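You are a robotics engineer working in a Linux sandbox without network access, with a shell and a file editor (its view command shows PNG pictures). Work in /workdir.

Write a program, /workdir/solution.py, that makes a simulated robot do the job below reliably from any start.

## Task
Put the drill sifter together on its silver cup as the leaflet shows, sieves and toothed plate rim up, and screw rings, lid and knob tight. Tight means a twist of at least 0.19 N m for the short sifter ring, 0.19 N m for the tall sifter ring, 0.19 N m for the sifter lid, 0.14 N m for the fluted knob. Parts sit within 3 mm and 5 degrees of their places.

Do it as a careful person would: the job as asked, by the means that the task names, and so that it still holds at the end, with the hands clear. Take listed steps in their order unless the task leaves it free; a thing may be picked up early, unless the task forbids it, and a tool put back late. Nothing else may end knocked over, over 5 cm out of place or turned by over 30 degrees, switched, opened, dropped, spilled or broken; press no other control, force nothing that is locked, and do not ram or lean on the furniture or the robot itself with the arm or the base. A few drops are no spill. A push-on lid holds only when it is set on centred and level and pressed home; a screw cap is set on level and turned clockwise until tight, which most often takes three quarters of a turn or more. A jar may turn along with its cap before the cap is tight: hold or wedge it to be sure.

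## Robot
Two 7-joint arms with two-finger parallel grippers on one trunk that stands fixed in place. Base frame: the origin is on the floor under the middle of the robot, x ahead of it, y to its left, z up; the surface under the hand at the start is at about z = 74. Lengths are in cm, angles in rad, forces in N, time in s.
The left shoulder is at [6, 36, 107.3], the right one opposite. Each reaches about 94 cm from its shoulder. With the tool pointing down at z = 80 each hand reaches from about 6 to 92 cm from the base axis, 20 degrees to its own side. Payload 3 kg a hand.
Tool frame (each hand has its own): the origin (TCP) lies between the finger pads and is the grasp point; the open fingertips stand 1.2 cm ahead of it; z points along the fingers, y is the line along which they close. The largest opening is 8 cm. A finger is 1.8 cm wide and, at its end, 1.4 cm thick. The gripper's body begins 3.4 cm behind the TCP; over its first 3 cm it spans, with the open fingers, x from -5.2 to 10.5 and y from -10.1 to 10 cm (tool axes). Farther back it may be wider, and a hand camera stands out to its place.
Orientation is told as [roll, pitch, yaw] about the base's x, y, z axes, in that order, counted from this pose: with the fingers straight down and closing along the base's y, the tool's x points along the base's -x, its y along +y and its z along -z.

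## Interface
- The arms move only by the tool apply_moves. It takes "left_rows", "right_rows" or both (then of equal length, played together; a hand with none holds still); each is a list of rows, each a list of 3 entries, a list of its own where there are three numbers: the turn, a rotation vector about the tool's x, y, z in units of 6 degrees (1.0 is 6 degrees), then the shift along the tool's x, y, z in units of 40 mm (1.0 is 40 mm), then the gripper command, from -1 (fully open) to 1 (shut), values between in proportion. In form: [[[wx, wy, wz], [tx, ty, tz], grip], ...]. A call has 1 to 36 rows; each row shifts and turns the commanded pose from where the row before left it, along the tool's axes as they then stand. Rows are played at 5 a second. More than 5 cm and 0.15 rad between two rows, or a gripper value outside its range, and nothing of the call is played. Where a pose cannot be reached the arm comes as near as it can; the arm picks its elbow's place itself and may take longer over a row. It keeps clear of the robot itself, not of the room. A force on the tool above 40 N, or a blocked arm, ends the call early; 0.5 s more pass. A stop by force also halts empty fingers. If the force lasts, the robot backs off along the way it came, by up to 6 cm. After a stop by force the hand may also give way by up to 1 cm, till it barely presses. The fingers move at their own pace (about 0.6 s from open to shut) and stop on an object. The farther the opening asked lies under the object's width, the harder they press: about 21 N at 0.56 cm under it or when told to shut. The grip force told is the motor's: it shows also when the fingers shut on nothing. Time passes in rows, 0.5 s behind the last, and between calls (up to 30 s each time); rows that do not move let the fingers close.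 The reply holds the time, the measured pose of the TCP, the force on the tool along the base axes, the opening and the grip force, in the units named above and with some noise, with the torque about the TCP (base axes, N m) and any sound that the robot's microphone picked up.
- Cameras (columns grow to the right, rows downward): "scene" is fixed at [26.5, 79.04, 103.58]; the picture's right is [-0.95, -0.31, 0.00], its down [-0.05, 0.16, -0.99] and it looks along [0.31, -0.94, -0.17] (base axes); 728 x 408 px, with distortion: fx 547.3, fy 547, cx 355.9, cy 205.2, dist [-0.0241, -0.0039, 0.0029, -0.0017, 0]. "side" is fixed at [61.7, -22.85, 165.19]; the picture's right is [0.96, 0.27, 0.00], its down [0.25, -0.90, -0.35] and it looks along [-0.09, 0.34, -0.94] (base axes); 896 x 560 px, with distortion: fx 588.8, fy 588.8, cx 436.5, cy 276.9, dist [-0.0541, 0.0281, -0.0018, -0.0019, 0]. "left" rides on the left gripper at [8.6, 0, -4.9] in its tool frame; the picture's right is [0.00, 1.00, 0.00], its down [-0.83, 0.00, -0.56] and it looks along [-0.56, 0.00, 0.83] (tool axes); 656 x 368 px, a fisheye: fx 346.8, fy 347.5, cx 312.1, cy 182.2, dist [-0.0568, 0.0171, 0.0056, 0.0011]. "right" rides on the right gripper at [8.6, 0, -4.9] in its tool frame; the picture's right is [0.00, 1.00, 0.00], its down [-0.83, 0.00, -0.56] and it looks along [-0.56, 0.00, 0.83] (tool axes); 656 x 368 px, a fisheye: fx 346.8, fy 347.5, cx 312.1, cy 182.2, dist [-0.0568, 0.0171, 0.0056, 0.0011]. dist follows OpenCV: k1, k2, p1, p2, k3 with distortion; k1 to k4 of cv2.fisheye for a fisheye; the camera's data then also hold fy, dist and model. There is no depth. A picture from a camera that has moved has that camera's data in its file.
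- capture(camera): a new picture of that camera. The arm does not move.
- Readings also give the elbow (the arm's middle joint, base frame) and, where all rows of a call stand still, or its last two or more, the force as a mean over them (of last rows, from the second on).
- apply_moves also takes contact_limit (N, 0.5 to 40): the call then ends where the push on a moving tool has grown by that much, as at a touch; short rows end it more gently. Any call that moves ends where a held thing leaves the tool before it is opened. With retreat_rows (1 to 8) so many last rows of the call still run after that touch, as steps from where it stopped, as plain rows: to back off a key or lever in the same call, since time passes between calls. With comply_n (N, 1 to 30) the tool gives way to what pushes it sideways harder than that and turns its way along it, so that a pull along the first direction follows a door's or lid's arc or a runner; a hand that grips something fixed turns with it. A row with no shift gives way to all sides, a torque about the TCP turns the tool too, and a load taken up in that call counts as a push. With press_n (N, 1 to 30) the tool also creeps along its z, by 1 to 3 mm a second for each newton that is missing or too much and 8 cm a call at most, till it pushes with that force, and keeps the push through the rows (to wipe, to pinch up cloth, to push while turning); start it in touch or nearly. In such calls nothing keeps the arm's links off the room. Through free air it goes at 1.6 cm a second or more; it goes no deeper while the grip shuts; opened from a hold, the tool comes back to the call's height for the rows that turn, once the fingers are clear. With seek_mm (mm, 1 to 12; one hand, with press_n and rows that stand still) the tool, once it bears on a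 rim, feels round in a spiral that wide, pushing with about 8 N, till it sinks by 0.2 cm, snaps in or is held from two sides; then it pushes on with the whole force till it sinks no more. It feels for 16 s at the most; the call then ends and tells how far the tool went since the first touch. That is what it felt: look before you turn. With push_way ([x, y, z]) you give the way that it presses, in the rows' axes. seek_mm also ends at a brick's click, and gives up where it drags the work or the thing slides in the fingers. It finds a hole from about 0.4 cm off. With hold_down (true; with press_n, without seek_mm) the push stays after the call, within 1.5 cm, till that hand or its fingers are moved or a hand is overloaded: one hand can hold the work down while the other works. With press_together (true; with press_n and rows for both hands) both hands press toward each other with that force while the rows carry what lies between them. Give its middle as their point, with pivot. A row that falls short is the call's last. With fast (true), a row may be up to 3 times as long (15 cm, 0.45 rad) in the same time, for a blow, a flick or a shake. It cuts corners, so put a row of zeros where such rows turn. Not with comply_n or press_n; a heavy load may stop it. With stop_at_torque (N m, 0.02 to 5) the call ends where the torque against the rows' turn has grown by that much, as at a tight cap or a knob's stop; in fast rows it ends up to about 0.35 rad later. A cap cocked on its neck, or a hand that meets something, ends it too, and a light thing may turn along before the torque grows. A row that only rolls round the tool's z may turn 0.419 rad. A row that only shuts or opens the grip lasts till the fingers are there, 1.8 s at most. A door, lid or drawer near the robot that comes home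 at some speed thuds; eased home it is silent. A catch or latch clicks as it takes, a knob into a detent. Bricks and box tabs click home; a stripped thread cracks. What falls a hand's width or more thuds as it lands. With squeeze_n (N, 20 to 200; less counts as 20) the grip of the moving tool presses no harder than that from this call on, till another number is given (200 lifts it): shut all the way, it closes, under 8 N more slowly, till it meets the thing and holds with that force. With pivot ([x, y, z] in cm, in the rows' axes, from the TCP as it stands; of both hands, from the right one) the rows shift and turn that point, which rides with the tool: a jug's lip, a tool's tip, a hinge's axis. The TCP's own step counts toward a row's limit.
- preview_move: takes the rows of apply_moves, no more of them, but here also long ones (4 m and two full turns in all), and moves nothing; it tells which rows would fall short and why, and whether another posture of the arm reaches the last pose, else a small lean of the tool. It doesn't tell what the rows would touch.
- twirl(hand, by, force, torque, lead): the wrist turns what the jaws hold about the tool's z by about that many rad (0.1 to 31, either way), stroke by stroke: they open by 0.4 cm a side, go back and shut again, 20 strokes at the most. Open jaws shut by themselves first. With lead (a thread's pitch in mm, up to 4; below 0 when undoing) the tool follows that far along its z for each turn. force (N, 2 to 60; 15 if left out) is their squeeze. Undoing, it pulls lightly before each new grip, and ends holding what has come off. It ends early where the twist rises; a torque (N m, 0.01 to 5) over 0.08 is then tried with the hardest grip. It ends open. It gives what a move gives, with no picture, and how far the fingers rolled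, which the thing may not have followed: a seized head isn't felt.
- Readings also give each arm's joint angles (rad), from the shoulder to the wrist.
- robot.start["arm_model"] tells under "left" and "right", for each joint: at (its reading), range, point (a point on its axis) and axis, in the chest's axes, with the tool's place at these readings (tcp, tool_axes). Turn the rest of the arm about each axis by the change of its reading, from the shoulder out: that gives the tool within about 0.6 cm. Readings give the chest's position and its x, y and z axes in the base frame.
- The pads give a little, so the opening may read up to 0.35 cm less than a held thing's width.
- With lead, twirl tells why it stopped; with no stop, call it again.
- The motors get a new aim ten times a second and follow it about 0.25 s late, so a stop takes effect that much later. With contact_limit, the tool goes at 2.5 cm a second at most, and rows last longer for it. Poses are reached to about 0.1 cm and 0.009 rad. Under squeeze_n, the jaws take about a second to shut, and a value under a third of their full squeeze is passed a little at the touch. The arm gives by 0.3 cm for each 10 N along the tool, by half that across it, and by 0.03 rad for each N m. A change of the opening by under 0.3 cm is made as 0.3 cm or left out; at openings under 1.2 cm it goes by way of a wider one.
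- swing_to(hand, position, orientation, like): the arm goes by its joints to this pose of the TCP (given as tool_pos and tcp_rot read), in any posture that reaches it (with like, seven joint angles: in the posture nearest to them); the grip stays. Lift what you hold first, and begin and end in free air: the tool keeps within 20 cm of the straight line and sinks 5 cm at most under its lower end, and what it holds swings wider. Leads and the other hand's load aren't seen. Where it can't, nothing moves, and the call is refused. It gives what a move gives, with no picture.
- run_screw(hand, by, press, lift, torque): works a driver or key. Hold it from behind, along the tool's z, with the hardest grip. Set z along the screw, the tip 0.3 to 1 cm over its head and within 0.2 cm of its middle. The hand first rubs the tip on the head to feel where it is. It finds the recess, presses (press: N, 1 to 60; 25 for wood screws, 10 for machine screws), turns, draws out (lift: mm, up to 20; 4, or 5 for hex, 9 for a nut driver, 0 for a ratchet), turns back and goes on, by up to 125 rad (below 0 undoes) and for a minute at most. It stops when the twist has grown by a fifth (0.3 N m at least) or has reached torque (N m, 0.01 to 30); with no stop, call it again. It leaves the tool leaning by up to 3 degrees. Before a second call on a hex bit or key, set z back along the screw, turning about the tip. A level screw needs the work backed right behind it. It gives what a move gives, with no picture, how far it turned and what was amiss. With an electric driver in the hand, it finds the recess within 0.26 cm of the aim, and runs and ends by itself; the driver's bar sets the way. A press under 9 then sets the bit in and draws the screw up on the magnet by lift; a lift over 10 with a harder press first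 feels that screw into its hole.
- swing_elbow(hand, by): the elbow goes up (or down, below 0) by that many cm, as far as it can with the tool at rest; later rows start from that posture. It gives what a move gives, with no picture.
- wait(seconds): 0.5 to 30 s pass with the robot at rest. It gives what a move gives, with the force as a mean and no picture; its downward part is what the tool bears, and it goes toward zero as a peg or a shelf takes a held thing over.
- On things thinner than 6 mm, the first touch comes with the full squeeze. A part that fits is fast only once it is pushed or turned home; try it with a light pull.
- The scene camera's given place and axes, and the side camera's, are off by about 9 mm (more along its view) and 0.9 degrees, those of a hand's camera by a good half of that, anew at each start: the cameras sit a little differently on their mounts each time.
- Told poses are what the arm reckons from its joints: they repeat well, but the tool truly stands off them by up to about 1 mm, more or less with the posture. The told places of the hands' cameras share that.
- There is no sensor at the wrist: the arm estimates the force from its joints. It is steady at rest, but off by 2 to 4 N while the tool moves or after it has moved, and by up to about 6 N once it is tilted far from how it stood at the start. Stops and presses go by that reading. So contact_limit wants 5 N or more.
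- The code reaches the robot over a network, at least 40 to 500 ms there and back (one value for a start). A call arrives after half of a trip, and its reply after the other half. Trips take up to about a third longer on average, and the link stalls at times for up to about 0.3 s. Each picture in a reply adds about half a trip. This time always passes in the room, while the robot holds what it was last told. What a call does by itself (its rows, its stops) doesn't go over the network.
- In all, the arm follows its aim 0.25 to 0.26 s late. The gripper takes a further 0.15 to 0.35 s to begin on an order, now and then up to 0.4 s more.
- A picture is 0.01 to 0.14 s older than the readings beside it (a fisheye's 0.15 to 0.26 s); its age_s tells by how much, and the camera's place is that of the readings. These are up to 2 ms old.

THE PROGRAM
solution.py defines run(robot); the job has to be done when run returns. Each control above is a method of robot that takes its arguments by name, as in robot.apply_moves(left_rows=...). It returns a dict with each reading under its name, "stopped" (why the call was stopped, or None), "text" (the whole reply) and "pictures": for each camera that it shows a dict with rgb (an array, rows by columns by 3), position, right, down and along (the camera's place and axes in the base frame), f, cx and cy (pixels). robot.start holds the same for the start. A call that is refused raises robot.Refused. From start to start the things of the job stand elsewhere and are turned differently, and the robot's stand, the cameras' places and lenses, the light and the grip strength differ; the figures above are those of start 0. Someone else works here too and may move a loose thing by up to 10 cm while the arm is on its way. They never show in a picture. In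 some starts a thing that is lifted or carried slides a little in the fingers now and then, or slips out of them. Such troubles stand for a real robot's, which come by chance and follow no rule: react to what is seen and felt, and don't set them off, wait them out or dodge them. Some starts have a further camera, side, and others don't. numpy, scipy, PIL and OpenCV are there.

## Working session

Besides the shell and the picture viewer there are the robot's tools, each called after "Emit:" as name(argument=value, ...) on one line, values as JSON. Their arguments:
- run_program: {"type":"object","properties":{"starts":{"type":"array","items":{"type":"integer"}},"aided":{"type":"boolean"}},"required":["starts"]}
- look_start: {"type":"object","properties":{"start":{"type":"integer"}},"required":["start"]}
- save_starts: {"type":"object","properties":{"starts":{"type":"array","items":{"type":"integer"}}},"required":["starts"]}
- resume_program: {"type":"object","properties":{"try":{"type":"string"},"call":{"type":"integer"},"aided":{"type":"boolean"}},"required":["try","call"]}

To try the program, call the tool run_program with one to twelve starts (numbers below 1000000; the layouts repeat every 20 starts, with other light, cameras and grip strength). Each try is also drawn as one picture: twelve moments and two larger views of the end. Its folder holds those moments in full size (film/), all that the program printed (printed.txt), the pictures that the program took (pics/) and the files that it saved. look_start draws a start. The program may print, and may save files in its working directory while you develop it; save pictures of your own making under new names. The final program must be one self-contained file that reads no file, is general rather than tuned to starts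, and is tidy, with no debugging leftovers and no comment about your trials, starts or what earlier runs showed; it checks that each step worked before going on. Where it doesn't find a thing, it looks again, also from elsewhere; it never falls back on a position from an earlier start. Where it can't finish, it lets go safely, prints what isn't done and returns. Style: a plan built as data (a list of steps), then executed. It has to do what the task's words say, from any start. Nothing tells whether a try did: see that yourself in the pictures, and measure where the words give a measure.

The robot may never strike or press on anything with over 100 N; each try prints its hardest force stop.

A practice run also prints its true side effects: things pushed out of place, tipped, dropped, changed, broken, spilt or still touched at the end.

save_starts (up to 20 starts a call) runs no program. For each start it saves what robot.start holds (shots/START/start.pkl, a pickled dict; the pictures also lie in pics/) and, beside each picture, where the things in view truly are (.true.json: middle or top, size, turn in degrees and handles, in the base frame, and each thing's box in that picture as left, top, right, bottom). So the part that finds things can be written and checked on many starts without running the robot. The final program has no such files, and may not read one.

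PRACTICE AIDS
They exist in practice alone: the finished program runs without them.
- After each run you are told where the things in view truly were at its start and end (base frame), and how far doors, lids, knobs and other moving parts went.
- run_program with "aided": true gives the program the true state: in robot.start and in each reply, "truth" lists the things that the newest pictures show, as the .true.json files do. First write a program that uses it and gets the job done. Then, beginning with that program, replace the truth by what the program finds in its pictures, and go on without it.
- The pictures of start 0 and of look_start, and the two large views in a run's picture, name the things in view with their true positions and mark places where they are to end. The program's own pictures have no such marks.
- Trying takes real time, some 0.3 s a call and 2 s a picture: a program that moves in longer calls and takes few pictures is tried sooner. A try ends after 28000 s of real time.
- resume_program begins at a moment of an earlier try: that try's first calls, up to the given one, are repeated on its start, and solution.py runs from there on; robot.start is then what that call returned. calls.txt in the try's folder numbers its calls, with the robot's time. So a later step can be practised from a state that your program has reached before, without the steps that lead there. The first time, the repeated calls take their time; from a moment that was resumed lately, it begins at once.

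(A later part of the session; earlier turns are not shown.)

```bash
cd /workdir/dev && cat p1_head.py p2_vision.py
```

```text
"""Assemble the drill sifter on its silver cup and screw it tight.

Lengths are in cm, angles in rad, forces in N. A part's place is the middle of its foot.
"""
import collections
import copy
from dataclasses import dataclass, field, replace

import cv2
import numpy as np
from scipy.optimize import least_squares
from scipy.spatial.transform import Rotation

TABLE = 74.0
TURN = 2 * np.pi
UP = np.array([0.0, 0.0, 1.0])


# ---------------------------------------------------------------- parts and plan

@dataclass(frozen=True)
class Thread:
    length: float       # the turn from the first touch to tight
    twist: float        # N m that count as tight
    face: float         # height over the part's foot of the face that the fingertips drive
    spread: float       # the opening that puts the fingertips on that face


@dataclass(frozen=True)
class Part:
    name: str
    colour: str
    outline: tuple      # the cylinders that show in its colour: (radius, from height, to height)
    radius: float
    height: float
    hold: float         # height of the TCP over its foot when it is gripped
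    seat: float         # height of its foot over the table in the finished sifter
    thread: Thread = None


DISC = ((2.186, 0.09, 1.075),)
CUP = Part('cup', 'silver', ((2.73, 3.36, 3.4), (2.42, 3.4, 4.12)), 2.8, 4.1, 2.6, 0.0)
FINE = Part('fine sieve', 'yellow', DISC, 2.2, 1.2, 1.9, 3.6)
SHORT = Part('short ring', 'purple', ((2.76, 0.05, 2.41), (2.467, 2.41, 3.07)), 2.8, 3.1, 2.1, 3.4,
             Thread(3 * TURN, 0.19, 3.1, 3.6))
COARSE = Part('coarse sieve', 'blue', DISC, 2.2, 1.2, 1.9, 6.0)
TALL = Part('tall ring', 'pink', ((2.79, 0.07, 3.33), (2.467, 3.33, 4.08)), 2.8, 4.1, 3.0, 5.8,
            Thread(3 * TURN, 0.19, 4.1, 3.6))
PLATE = Part('toothed plate', 'green', DISC, 2.2, 1.2, 1.9, 9.4)
LID = Part('lid', 'teal', ((2.75, 0.01, 1.845),), 2.8, 2.8, 1.7, 9.2, Thread(3 * TURN, 0.19, 2.0, 4.0))
KNOB = Part('knob', 'black', ((1.33, 0.03, 1.86),), 1.4, 2.0, 1.8, 11.15, Thread(6 * TURN, 0.14, 2.0, 1.6))
PARTS = (CUP, FINE, SHORT, COARSE, TALL, PLATE, LID, KNOB)
THREAD_DEPTH = 0.6      # by this much a screwed part sinks from its first touch

PLAN = [
    ('survey', None),
    ('put_on', FINE),
    ('put_on', SHORT),
    ('screw_tight', SHORT),
    ('put_on', COARSE),
    ('put_on', TALL),
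    ('screw_tight', TALL),
    ('put_on', PLATE),
    ('put_on', LID),
    ('screw_tight', LID),
    ('put_on', KNOB),
    ('screw_tight', KNOB),
]
TRIES = 8               # for each step


class Trouble(Exception):
    """A step did not go as it should; it may be tried again."""


# ---------------------------------------------------------------- seeing

LEAFLET_WIDTH = 42.0
WOOD_RGB = np.array([0.66, 0.50, 0.32], np.float32)
MOUNT_SPREAD = np.array([0.3, 0.3, 0.8, 0.006, 0.006, 0.006])
# Hue, saturation and value ranges once the table is balanced to WOOD_RGB. The first range
# tells a part from the others; the rest take in its wall, which mirrors the wood.
COLOURS = {
    'wood': [((20, 42), (0.36, 0.72), (0.28, 9))],
    'table': [((22, 40), (0.40, 0.68), (0.42, 9))],
    'paper': [((0, 360), (0.0, 0.33), (0.45, 9))],
    'silver': [((0, 360), (0.0, 0.33), (0.04, 9))],
    'black': [((0, 360), (0.0, 0.33), (0.0, 0.42)), ((-30, 60), (0.0, 1), (0.0, 0.2))],
    'yellow': [((37, 60), (0.60, 1), (0.10, 9))],
    'green': [((85, 138), (0.35, 1), (0.05, 9)), ((55, 145), (0.25, 1), (0.02, 9))],
    'teal': [((145, 195), (0.30, 1), (0.05, 9)), ((55, 200), (0.15, 1), (0.02, 9))],
    'blue': [((205, 250), (0.20, 1), (0.05, 9)), ((195, 262), (0.10, 1), (0.02, 9))],
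    'purple': [((255, 320), (0.25, 1), (0.04, 9)), ((250, 378), (0.20, 1), (0.02, 9))],
    'pink': [((325, 365), (0.25, 1), (0.10, 9)), ((320, 380), (0.25, 1), (0.05, 9))],
}


def unit(v):
    return v / (np.linalg.norm(v, axis=-1, keepdims=True) + 1e-12)


def distance(a, b):
    """How far apart two places are, seen from above; either may be an array of places."""
    return np.linalg.norm(np.asarray(a)[..., :2] - np.asarray(b)[..., :2], axis=-1)


def sample(image, pixels):
    """The image at the given pixels (an array of rows by columns by 2), 0 outside."""
    return cv2.remap(image, np.ascontiguousarray(pixels, np.float32), None, cv2.INTER_LINEAR)


def about_z(angle):
    return Rotation.from_rotvec([0.0, 0.0, angle]).as_matrix()


def leaning(lean):
    """The axes of a part that is tipped by this rotation vector about x and y."""
    return Rotation.from_rotvec([lean[0], lean[1], 0.0]).as_matrix()


def lean_of(axis):
    """The rotation vector about x and y that tips the upright to this direction."""
    return (unit(np.cross(UP, axis)) * np.arccos(np.clip(axis[2], -1, 1)))[:2]


def camera_pose(picture, mount):
    """The camera's place and axes, with the told ones corrected by its mount's shift and turn."""
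    axes = np.array([picture['right'], picture['down'], picture['along']], float)
    origin = np.asarray(picture['position'], float) + mount[:3] @ axes
    return origin, Rotation.from_rotvec(mount[3:]).as_matrix().T @ axes


@dataclass
class Sighting:
    foot: np.ndarray
    lean: np.ndarray
    cover: float        # the share of the outline's round that the picture bears out
    match: float = 0.0  # the cover and how well the colour fills the outline, together


class View:
    """One picture of a hand's fisheye camera."""

    def __init__(self, picture, mount):
        self.origin, self.axes = camera_pose(picture, mount)
        self.focal = np.array([picture['f'], picture.get('fy', picture['f'])])
        self.middle = np.array([picture['cx'], picture['cy']])
        self.angles = np.linspace(0, 1.5, 1500)
        self.radii = self.angles * np.polyval([*picture['dist'][3::-1], 1], self.angles ** 2)
        rgb = cv2.GaussianBlur(np.asarray(picture['rgb'], np.float32) / 255, (0, 0), 0.7)
        wood = self.within(cv2.cvtColor(rgb, cv2.COLOR_RGB2HSV), ((15, 50), (0.35, 0.75), (0.3, 1)))
        if wood.mean() > 0.03:
            rgb = rgb * (WOOD_RGB / np.median(rgb[wood], axis=0))
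        self.rgb = rgb.astype(np.float32)
        self.hsv = cv2.cvtColor(self.rgb, cv2.COLOR_RGB2HSV)
        self.borders = {}

    @staticmethod
    def within(hsv, ranges):
        (h0, h1), (s0, s1), (v0, v1) = ranges
        h, s, v = np.moveaxis(hsv, -1, 0)
        return ((h - h0) % 360 <= h1 - h0) & (s >= s0) & (s <= s1) & (v >= v0) & (v <= v1)

    def mask(self, colour, walls=False):
        ranges = COLOURS[colour] if walls else COLOURS[colour][:1]
        return np.any([self.within(self.hsv, r) for r in ranges], axis=0).astype(np.float32)

    def pixels(self, points):
        q = (points - self.origin) @ self.axes.T
        angle = np.arctan2(np.hypot(q[..., 0], q[..., 1]), q[..., 2])
        radius = np.interp(angle, self.angles, self.radii)
        return self.middle + self.focal * unit(q[..., :2]) * radius[..., None]

    def rays(self, pixels):
        q = (pixels - self.middle) / self.focal
        angle = np.interp(np.linalg.norm(q, axis=-1), self.radii, self.angles)[..., None]
        return np.concatenate([unit(q) * np.sin(angle), np.cos(angle)], -1) @ self.axes

    def in_frame(self, origin, axes):
        """The same view with its places told in another frame."""
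        other = copy.copy(self)
        other.origin, other.axes = (self.origin - origin) @ axes, self.axes @ axes
        return other

    def from_above(self, colours, xs, ys, z):
        """Where the level plane at z shows each of these colours, on the grid of xs by ys."""
        x, y = np.meshgrid(xs, ys, indexing='ij')
        pixels = self.pixels(np.dstack([x, y, np.full_like(x, z)]))
        return [sample(self.mask(colour), pixels) for colour in colours]

    def border(self, colour):
        """The border of a colour: its points, to a fraction of a pixel, and outward normals."""
        if colour not in self.borders:
            soft = cv2.GaussianBlur(self.mask(colour, walls=True), (0, 0), 1.3)
            solid = (soft > 0.5).astype(np.uint8)
            edge = solid > cv2.erode(solid, cv2.getStructuringElement(cv2.MORPH_CROSS, (3, 3)))
            edge[:4] = edge[-4:] = edge[:, :4] = edge[:, -4:] = False
            points = np.argwhere(edge)[:30000, ::-1].astype(float)
            normals = -unit(np.stack([np.gradient(soft, axis=a)[edge][:30000] for a in (1, 0)], -1))
            if len(points):
                steps = np.arange(-2.5, 3.6, 0.5)
                across = sample(self.rgb, points[:, None] + steps[:, None] * normals[:, None])
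                change = np.linalg.norm(across[:, 2:] - across[:, :-2], axis=-1)
                weight = np.maximum(change - 0.7 * change.max(1, keepdims=True), 0) + 1e-9
                points = points + normals * (weight @ steps[1:-1] / weight.sum(1))[:, None]
            self.borders[colour] = points, normals
        return self.borders[colour]

    def outside(self, part, foot, lean, rays):
        """By how far each ray passes the part's outline; below 0 where it hits the part."""
        axes = leaning(lean)
        start, way = (self.origin - foot) @ axes, rays @ axes
        nearest = -(way[:, :2] @ start[:2]) / (way[:, 0] ** 2 + way[:, 1] ** 2 + 1e-12)
        gaps = []
        for radius, low, high in part.outline:
            ends = (np.array([[low], [high]]) - start[2]) / (way[:, 2] + 1e-12)
            point = start[:2] + np.clip(nearest, ends.min(0), ends.max(0))[:, None] * way[:, :2]
            slant = np.sqrt(way[:, 2] ** 2 / (way[:, 2] ** 2 + np.sum(way[:, :2] * unit(point), 1) ** 2))
            gaps.append((np.linalg.norm(point, axis=1) - radius) * slant)
        return np.min(gaps, axis=0)

    def edge_near(self, part, foot, lean, within):
        """The border points near the part's outline, their rays, and the rays one pixel farther out."""
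        points, normals = self.border(part.colour)
        near = np.abs(self.outside(part, foot, lean, self.rays(points))) < within
        return points[near], self.rays(points[near]), self.rays(points[near] + normals[near])

    def cover(self, points, middle):
        """The share of the round about a place in which the picture has enough of these points."""
        if not len(points):
            return 0.0
        spokes = points - self.pixels(middle)
        sectors = np.bincount((np.arctan2(*spokes.T) % (2 * np.pi) / (2 * np.pi) * 24).astype(int))
        enough = 0.4 * np.linalg.norm(spokes, axis=1).mean() * 2 * np.pi / 24
        return np.minimum(sectors / enough, 1).sum() / 24

    def find(self, part, z, near, within, others=(), z_spread=0.02):
        """The best sighting of the part standing upright at height z, or None.

        What shows on the other things, given as posts, does not count.
        """
        cell = 0.2
        xs, ys = (np.arange(m - w, m + w, cell) for m, w in zip(near, within))
        radius, _, top = part.outline[-1]
        r = np.hypot(*np.mgrid[-28:29, -28:29]) * cell
        own, wood = self.from_above((part.colour, 'wood'), xs, ys, z + top)
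        for x, y, extent, height in others:
            for level in np.linspace(TABLE, min(height, self.origin[2] - 4), 5):
                scale = (self.origin[2] - z - top) / (self.origin[2] - level)
                middle = (self.origin[:2] + ((x, y) - self.origin[:2]) * scale - (xs[0], ys[0])) / cell
                cv2.circle(own, (round(middle[1]), round(middle[0])), round((extent + 0.6) * scale / cell), 0, -1)

        def share(seen, inner, outer):
            band = ((r >= inner) & (r < outer)).astype(np.float32)
            return cv2.filter2D(seen, -1, band / band.sum(), borderType=cv2.BORDER_CONSTANT)

        inner = 0 if part in (CUP, LID, KNOB) else radius - 0.3
        score = share(own, inner, radius) - share(own, part.radius + 0.3, part.radius + 1.2)
        score *= np.minimum(share(wood, part.radius + 0.8, part.radius + 2.5) / 0.4, 1)
        found = []
        for _ in range(3):
            i, j = np.unravel_index(score.argmax(), score.shape)
            if score[i, j] > 0.25:
                seen = fit([self], part, (xs[i], ys[j], z), (1, 1, z_spread, 0, 0))
                found.append(replace(seen, match=seen.cover + score[i, j]))
            score[np.hypot(xs[:, None] - xs[i], ys - ys[j]) < 3] = 0
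        return max((seen for seen in found if seen.cover > 0.48), key=lambda seen: seen.match, default=None)


def fit(views, part, foot, spread, lean=(0.0, 0.0), gate=0.5):
    """Fit the part's outline near this pose; spread bounds x, y, z and the two leans."""
    guess, spread = np.array([*foot, *lean], float), np.asarray(spread, float)
    points, rays, beyond = zip(*(view.edge_near(part, guess[:3], guess[3:], 2 * gate + 0.5) for view in views))
    pixel = np.mean([np.linalg.norm(guess[:3] - view.origin) / view.focal[0] for view in views])

    def gaps(change, bundles):
        pose = guess + change * spread
        return [view.outside(part, pose[:3], pose[3:], bundle) for view, bundle in zip(views, bundles)]

    change = np.zeros(5)
    for width in (gate, gate * 0.6, gate * 0.35, gate * 0.2, 0, 0):
        width = max(width, 1.5 * pixel)
        used = [(np.abs(gap) < width) & (farther - gap > 0.5 * pixel)
                for gap, farther in zip(gaps(change, rays), gaps(change, beyond))]
        chosen = [bundle[which] for bundle, which in zip(rays, used)]
        if sum(map(len, chosen)) < 12:
            return Sighting(guess[:3], guess[3:], 0.0)
        change = least_squares(
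            lambda c: np.r_[np.arcsinh(2 * np.concatenate(gaps(c, chosen)) / width) * width / pixel / 4, c],
            change, method='lm', max_nfev=40).x
    pose = guess + change * spread
    middle = pose[:3] + leaning(pose[3:])[:, 2] * (part.outline[0][1] + part.outline[-1][2]) / 2
    covers = [view.cover(some[which], middle) for view, some, which in zip(views, points, used)]
    return Sighting(pose[:3], pose[3:], np.mean(covers))


@dataclass
class Lie:
    """How a part lies: its middle, and the direction from its foot to its top."""
    middle: np.ndarray
    axis: np.ndarray


def find_blob(views, part, spots, posts):
    """The place over one of these spots, outside the posts, where the views show most of the part's colour."""
    cells = spots[:, None] + np.arange(0.5, 14, 0.5)[:, None] * UP
    score = np.zeros(cells.shape[:2])
    for view in views:
        size = round(2 * part.radius * view.focal[0] / np.linalg.norm(spots.mean(0) - view.origin))
        seen = view.mask(part.colour)
        score += sample(cv2.blur(seen, (size, size)) - cv2.blur(seen, (2 * size, 2 * size)), view.pixels(cells))
    for post in posts:
        score[np.ix_(distance(spots, post) < post[2], cells[0, :, 2] < post[3])] = 0
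    return cells[np.unravel_index(score.argmax(), score.shape)] - UP * part.height / 2


def is_top_face(view, part, face, normal):
    """Whether this end of a sieve, the plate, the lid or the knob is its top."""
    x, y = np.mgrid[-1.8:1.8:0.06, -1.8:1.8:0.06]
    radius, across = np.hypot(x, y), unit(np.cross(normal, face - view.origin))
    pixels = view.pixels(face + x[..., None] * np.cross(across, normal) + y[..., None] * across)
    own, light = sample(view.mask(part.colour), pixels), sample(view.hsv[..., 2], pixels)
    rough = np.abs(cv2.GaussianBlur(light, (0, 0), 1.5) - cv2.GaussianBlur(light, (0, 0), 5))
    rough = rough[radius < 0.6].mean() / (light[radius < 1].mean() + 0.02)
    if part == PLATE:
        return rough > 0.025                                # its teeth
    if part == KNOB:
        return rough < 0.06                                 # no hole
    if part == LID:
        return own[radius < 0.6].mean() < 0.95              # its bare stud
    return own[(radius < 1.8) & (x > 1.3)].mean() > 0.6     # a sieve's far wall, inside the rim


def looks_upright(view, part, seen):
    """Whether one close view bears out that a part stands the right way up."""
    face = seen.foot + UP * part.outline[-1][2]
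    return seen.cover > 0.7 and (len(part.outline) > 1 or is_top_face(view, part, face, UP))


def find_lie(views, part, middle):
    """How a part lies about this place, whichever way up, or None."""
    def fitted(shape, centre, lean, gate):
        half = (shape.outline[0][1] + shape.outline[-1][2]) / 2
        seen = fit(views, shape, centre - leaning(lean)[:, 2] * half, (1, 1, 1, 0.4, 0.4), lean, gate)
        return seen, seen.foot + leaning(seen.lean)[:, 2] * half

    leans = [(0, 0)] + [tilt * about_z(i * step)[:2, 0] for tilt, step in ((0.75, 1.05), (1.57, 0.52))
                        for i in range(6)]
    rough, centre = max((fitted(part, middle, lean, 0.9) for lean in leans), key=lambda found: found[0].cover)
    inverted = replace(part, outline=tuple((r, part.height - b, part.height - a) for r, a, b in part.outline[::-1]))
    fits = [fitted(shape, centre, rough.lean, 0.5)[0] for shape in (part, inverted)]
    if max(seen.cover for seen in fits) < 0.5:
        return None
    axis, votes = leaning(fits[0].lean)[:, 2], fits[0].cover - fits[1].cover
    for view in views if len(part.outline) == 1 else ():
        slant = unit(view.origin - centre) @ axis
        if 0.3 < abs(slant) < 0.96:
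            face = fits[0].foot + axis * part.outline[0][2 if slant > 0 else 1]
            votes += slant if is_top_face(view, part, face, np.sign(slant) * axis) else -slant
    seen = fits[int(votes < 0)]
    axis = leaning(seen.lean)[:, 2]
    return Lie(seen.foot + axis * part.height / 2, axis if votes >= 0 else -axis)


def solve_mount(pictures, part, foot):
    """The camera's mount from pictures of one part at rest, and the worst misfit left (cm)."""
    mount, place = np.zeros(6), foot[:2]
    for _ in range(2):
        views = [View(picture, mount) for picture in pictures]
        seen = [view.find(part, foot[2], place, (9, 9), z_spread=1.0) for view in views]
        if not all(one and one.cover > 0.6 for one in seen):
            return mount, np.inf
        offsets = [view.axes @ (sighting.foot - view.origin) for view, sighting in zip(views, seen)]

        def misfits(guess):
            errors = []
            for picture, offset in zip(pictures, offsets):
                origin, axes = camera_pose(picture, guess[:6])
                error = axes @ (np.array([*guess[6:], foot[2]]) - origin) - offset
                errors.append(error - 0.85 * unit(offset) * (error @ unit(offset)))
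            return np.array(errors)

        best = least_squares(lambda g: np.r_[misfits(g).ravel() / 0.015, g[:6] / MOUNT_SPREAD],
                             np.r_[mount, place], x_scale=[1, 1, 1, 0.05, 0.05, 0.05, 1, 1]).x
        mount, place = best[:6], best[6:]
    return mount, np.linalg.norm(misfits(best), axis=1).max()


def find_table(views):
    """The outline of the table's top, as far as the views show it."""
    xs, ys = np.arange(15, 105, 0.5), np.arange(-60, 65, 0.5)
    seen = np.max([view.from_above(['table'], xs, ys, TABLE)[0] for view in views], axis=0) > 0.5
    seen = cv2.morphologyEx(seen.astype(np.uint8), cv2.MORPH_OPEN, np.ones((7, 7)))
    shapes = cv2.findContours(seen, cv2.RETR_EXTERNAL, cv2.CHAIN_APPROX_SIMPLE)[0]
    if not shapes:
        return None
    corners = cv2.convexHull(max(shapes, key=cv2.contourArea))[:, 0]
    return np.float32(np.c_[xs[corners[:, 1]], ys[corners[:, 0]]])


def find_leaflet(views):
    """The two ends of the leaflet's front edge (as wide as it may be, if partly hidden), or None."""
    xs, ys = np.arange(40, 100, 0.25), np.arange(-55, 60, 0.5)
    edge = np.zeros((len(xs) - 8, len(ys)), bool)
    for view in views:
        wood, paper = view.from_above(('wood', 'paper'), xs, ys, TABLE)
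        edge |= (wood[:-8] > 0.5) & (cv2.blur(paper, (5, 5))[8:] > 0.8)
    rows, columns = np.nonzero(edge)
    points = np.c_[xs[rows + 4], ys[columns]]
    best = (0, None, None)
    for angle in np.arange(-0.35, 0.36, 0.02):
        depth, along = (points @ about_z(angle)[:2, :2]).T
        for line in np.arange(45, 95, 0.5):
            close = np.abs(depth - line) < 0.8
            covered = np.unique(np.round(along[close]))
            if len(covered) >= best[0]:
                counts = np.searchsorted(covered, covered + LEAFLET_WIDTH + 2) - np.arange(len(covered))
                if len(covered) and counts.max() + close.sum() * 1e-4 > best[0]:
                    span = covered[counts.argmax():][:counts.max()]
                    best = (counts.max() + close.sum() * 1e-4, angle, (np.median(depth[close]), span))
    if best[0] < 15:
        return None
    line, span = best[2]
    ends = (min(span[0], span[-1] - LEAFLET_WIDTH), max(span[-1], span[0] + LEAFLET_WIDTH))
    return np.array([[line, end] for end in ends]) @ about_z(best[1])[:2, :2].T
```

```bash
cd /workdir/dev && cat p3_move.py
```

```text
# ---------------------------------------------------------------- moving
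# A pose is [x, y, z, yaw, lean about x, lean about y]; with no lean the fingers point down.

FINGERS_DOWN = np.diag([-1.0, 1.0, -1.0])
FINGERTIP = 1.22        # from the TCP to the ends of the fingers
REACH = 76.0            # from the shoulder, with the fingers down
GIVE = 0.045            # cm by which the arm gives for each N of push
SPREAD = 0.009          # cm by which it reaches out farther under each N
PITCHES = (-0.45, 0.95)     # so far the hand may lean to put something down
ROLL_SPAN = 2.6         # the wrist rolls this far to either side of its middle


def pose(place, yaw, lean=(0.0, 0.0)):
    return np.array([*place, yaw, *lean], float)


def pitched(place, yaw, pitch):
    """A pose that leans about the line on which the fingers close; above 0 the camera rises."""
    return pose(place, yaw, pitch * about_z(yaw)[:2, 1])


def frame(of):
    """The hand's own axes at a pose, or at each: z up along the fingers, x away from its camera."""
    lean = Rotation.from_rotvec(of[..., [4, 5, 3]] * (1, 1, 0))
    return (lean * Rotation.from_rotvec(of[..., 3:4] * UP)).as_matrix()


def raised(of, by):
    return of + pose(UP * by, 0)


def drawn_back(of, by):
    return of + pose(frame(of)[:, 2] * by, 0)


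class Hand:
    def __init__(self, robot, side):
        self.robot, self.side = robot, side
        self.sign = 1 if side == 'left' else -1
        self.shoulder = np.array([6.0, 36.0 * self.sign])
        self.rest = pose((35, 48 * self.sign, 108), 0)
        self.reading = robot.start
        self.aim = self.measured()      # the commanded pose, which the rows go on from
        self.opening = 8.0
        self.rows = []
        self.mount = np.zeros(6)
        self.calibrated = False
        self.middles = []               # where its camera saw the middle between the fingers
        self.stop = ''                  # why the last push was stopped

    def read(self, name):
        return self.reading[f'{self.side}_{name}']

    def bearing(self, place):
        return np.arctan2(place[1] - self.shoulder[1], place[0] - self.shoulder[0])

    def yaws(self, place):
        """The lowest and the highest yaw that the wrist allows over a place."""
        middle = self.bearing(place) - 0.78 * self.sign
        return middle - ROLL_SPAN, middle + ROLL_SPAN

    def reaches(self, place):
        return 22 <= distance(place, self.shoulder) <= REACH

    def holds(self, part):
        return abs(self.read('width') + 0.08 - 2 * part.radius) < 0.25

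    def measured(self):
        place = self.read('tool_pos')
        axes = Rotation.from_euler('xyz', self.read('tcp_rot')).as_matrix()
        lean = lean_of(axes[:, 2])
        level = leaning(lean).T @ axes
        middle = np.mean(self.yaws(place))
        yaw = middle + (np.arctan2(level[1, 0], level[0, 0]) - middle + np.pi) % (2 * np.pi) - np.pi
        return pose(place, yaw, lean)

    def add(self, goal, step=4.5, turn=0.14):
        """Add rows that go straight to a pose."""
        start, way = self.aim, goal - self.aim
        count = max(np.linalg.norm(way[:3]) / step, (abs(way[3]) + np.linalg.norm(way[4:])) / turn)
        count = int(np.ceil(count - 1e-6))
        for i in range(1, count + 1):
            after = start + way * i / count
            axes = frame(self.aim) @ FINGERS_DOWN
            spin = Rotation.from_matrix(axes.T @ frame(after) @ FINGERS_DOWN).as_rotvec(degrees=True)
            shift = (after - self.aim)[:3] @ axes
            self.rows.append([np.round(spin / 6, 6).tolist(), np.round(shift / 4, 6).tolist(),
                              1 - self.opening / 4])
            self.aim = after

    def add_roll(self, yaw, turn=0.41):
        self.add(pose(self.aim[:3], yaw, self.aim[4:]), turn=turn)

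    def add_rest(self, count=1):
        self.rows += [[[0, 0, 0], [0, 0, 0], 1 - self.opening / 4]] * count

    def play(self, guarded=True, **options):
        """Play the rows that were added; gives the reason if they were stopped."""
        rows, self.rows = self.rows, []
        for i in range(0, len(rows), 36):
            self.reading = self.robot.apply_moves(**{f'{self.side}_rows': rows[i:i + 36]}, **options)
            if self.reading['stopped']:
                break
        self.aim = self.measured()
        if guarded and 'left the tool' in (self.reading['stopped'] or ''):
            raise Trouble(f'what the {self.side} hand held has slipped out')
        return self.reading['stopped']

    def move(self, *goals, step=4.5):
        """Go through free air by way of these poses, and come to rest."""
        for goal in goals:
            self.add(goal, step)
        self.add_rest()
        goal = self.aim
        stopped = self.play()
        if stopped:
            raise Trouble(f'the {self.side} hand was stopped: {stopped}')
        if np.linalg.norm((self.aim - goal)[:3]) > 1 or np.linalg.norm((self.aim - goal)[3:]) > 0.1:
            raise Trouble(f'the {self.side} hand fell short')

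    def lift(self, z):
        """Go straight up to a height, from wherever a push has left the hand."""
        self.add(pose((*self.aim[:2], z), self.aim[3], self.aim[4:]), step=1.5)

    def lower(self, goal, feel=0.0, limit=8):
        """Go gently to a pose, then slowly on down by feel; tells whether something was touched."""
        self.add(goal, step=0.5)
        self.add(raised(goal, -feel), step=0.15)
        return self.play(contact_limit=limit) is not None

    def press(self, push, **options):
        """Play the rows that were added while pushing down; gives the height of the TCP after them."""
        aim = self.aim
        self.stop = self.play(press_n=push, **options) or ''
        if not self.stop:
            self.aim = pose((*aim[:2], self.aim[2] - push * GIVE), aim[3], aim[4:])
        return self.read('tool_pos')[2]

    def grip(self, opening):
        aim, self.opening = self.aim, opening
        self.add_rest()
        if not self.play():
            self.aim = aim

    def picture(self):
        return self.robot.capture(camera=self.side)['pictures'][self.side]

    def look(self):
        return View(self.picture(), self.mount)


@dataclass
class Grasp:
    """How a part sits in the fingers: its foot and lean in the hand's own axes."""
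    part: Part
    foot: np.ndarray
    lean: np.ndarray
    bias: np.ndarray = field(default_factory=lambda: np.zeros(5))   # of the outline fit, in those

    @property
    def axis(self):
        return leaning(self.lean)[:, 2]

    @property
    def middle(self):
        return self.foot + self.axis * self.part.height / 2

    @property
    def depth(self):
        """How far it hangs under the TCP, with the fingers down."""
        return self.resting(np.zeros(3), 0, 0)[2]

    def upright(self, place, yaw):
        """The hand's pose that stands the part upright with its foot at a place."""
        goal = pitched(place, yaw, -self.lean[1])
        goal[:3] -= frame(goal) @ self.foot
        return goal

    def resting(self, spot, yaw, pitch):
        """The hand's pose, at this yaw and pitch, in which the part just touches a spot from above."""
        goal = pitched(spot, yaw, pitch)
        axis = frame(goal) @ self.axis
        goal[:3] -= frame(goal) @ self.middle
        return raised(goal, self.part.height / 2 * abs(axis[2]) + self.part.radius * np.hypot(*axis[:2]))


# ---------------------------------------------------------------- keeping clear
# Obstacles are upright posts: rows of [x, y, radius, height of the top]. The hand is made of
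# boxes in its own axes: x from, x to, y from, y to (on either side), underside.

BODY = [(-3.3, 3.3, 0, 10.2, 3.4), (-11.4, 5.3, 0, 3.5, 3.4), (-7.0, 10.5, 0, 6.0, 10.2)]


def leaflet_posts(edge):
    """The leaflet leans back from its front edge by 30 degrees."""
    along = unit(edge[1] - edge[0])
    back = np.array([along[1], -along[0]])
    return [(*(point + back * depth), 2.0, TABLE + min(26.5, 1.73 * depth))
            for point in np.linspace(*edge, 24) for depth in (0.8, *np.arange(2, 20, 1.5))]


def clearance(poses, opening, posts, grasp=None, table=True):
    """For each pose, the least gap that the hand and what it holds leave to the posts.

    The table counts as well, for the hand's body.
    """
    half = opening / 2
    boxes = BODY + [(-0.9, 0.9, half, half + 1.4, -FINGERTIP), (-1.2, 1.2, half, half + 3.0, 1.0)]
    if grasp:
        boxes.append((-grasp.part.radius, grasp.part.radius, 0, grasp.part.radius, -grasp.depth))
    poses, posts = np.atleast_2d(poses), np.reshape(posts, (-1, 4))
    axes = frame(poses)
    x, y, top = np.moveaxis((posts[:, [0, 1, 3]] - poses[:, None, :3]) @ axes, -1, 0)
    y, top = np.abs(y), top + np.outer(np.hypot(axes[:, 2, 0], axes[:, 2, 1]), posts[:, 2])
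    gaps = [np.maximum(np.hypot(x - np.clip(x, x0, x1), y - np.clip(y, y0, y1)) - posts[:, 2], underside - top)
            for x0, x1, y0, y1, underside in boxes]
    corners = np.array([(x, y, underside) for x0, x1, _, y1, underside in BODY for x in (x0, x1) for y in (-y1, y1)])
    over_table = poses[:, 2] + (axes[:, 2] @ corners.T).min(1) - TABLE
    return np.minimum(np.min(gaps, axis=(0, 2), initial=99.0), over_table if table else np.inf)


def along_route(route):
    """Poses at short steps along a route of poses."""
    return np.vstack([np.linspace(a, b, 2 + int(np.linalg.norm(b[:3] - a[:3]) + 10 * np.linalg.norm(b[3:] - a[3:])))
                      for a, b in zip(route, route[1:])])
```

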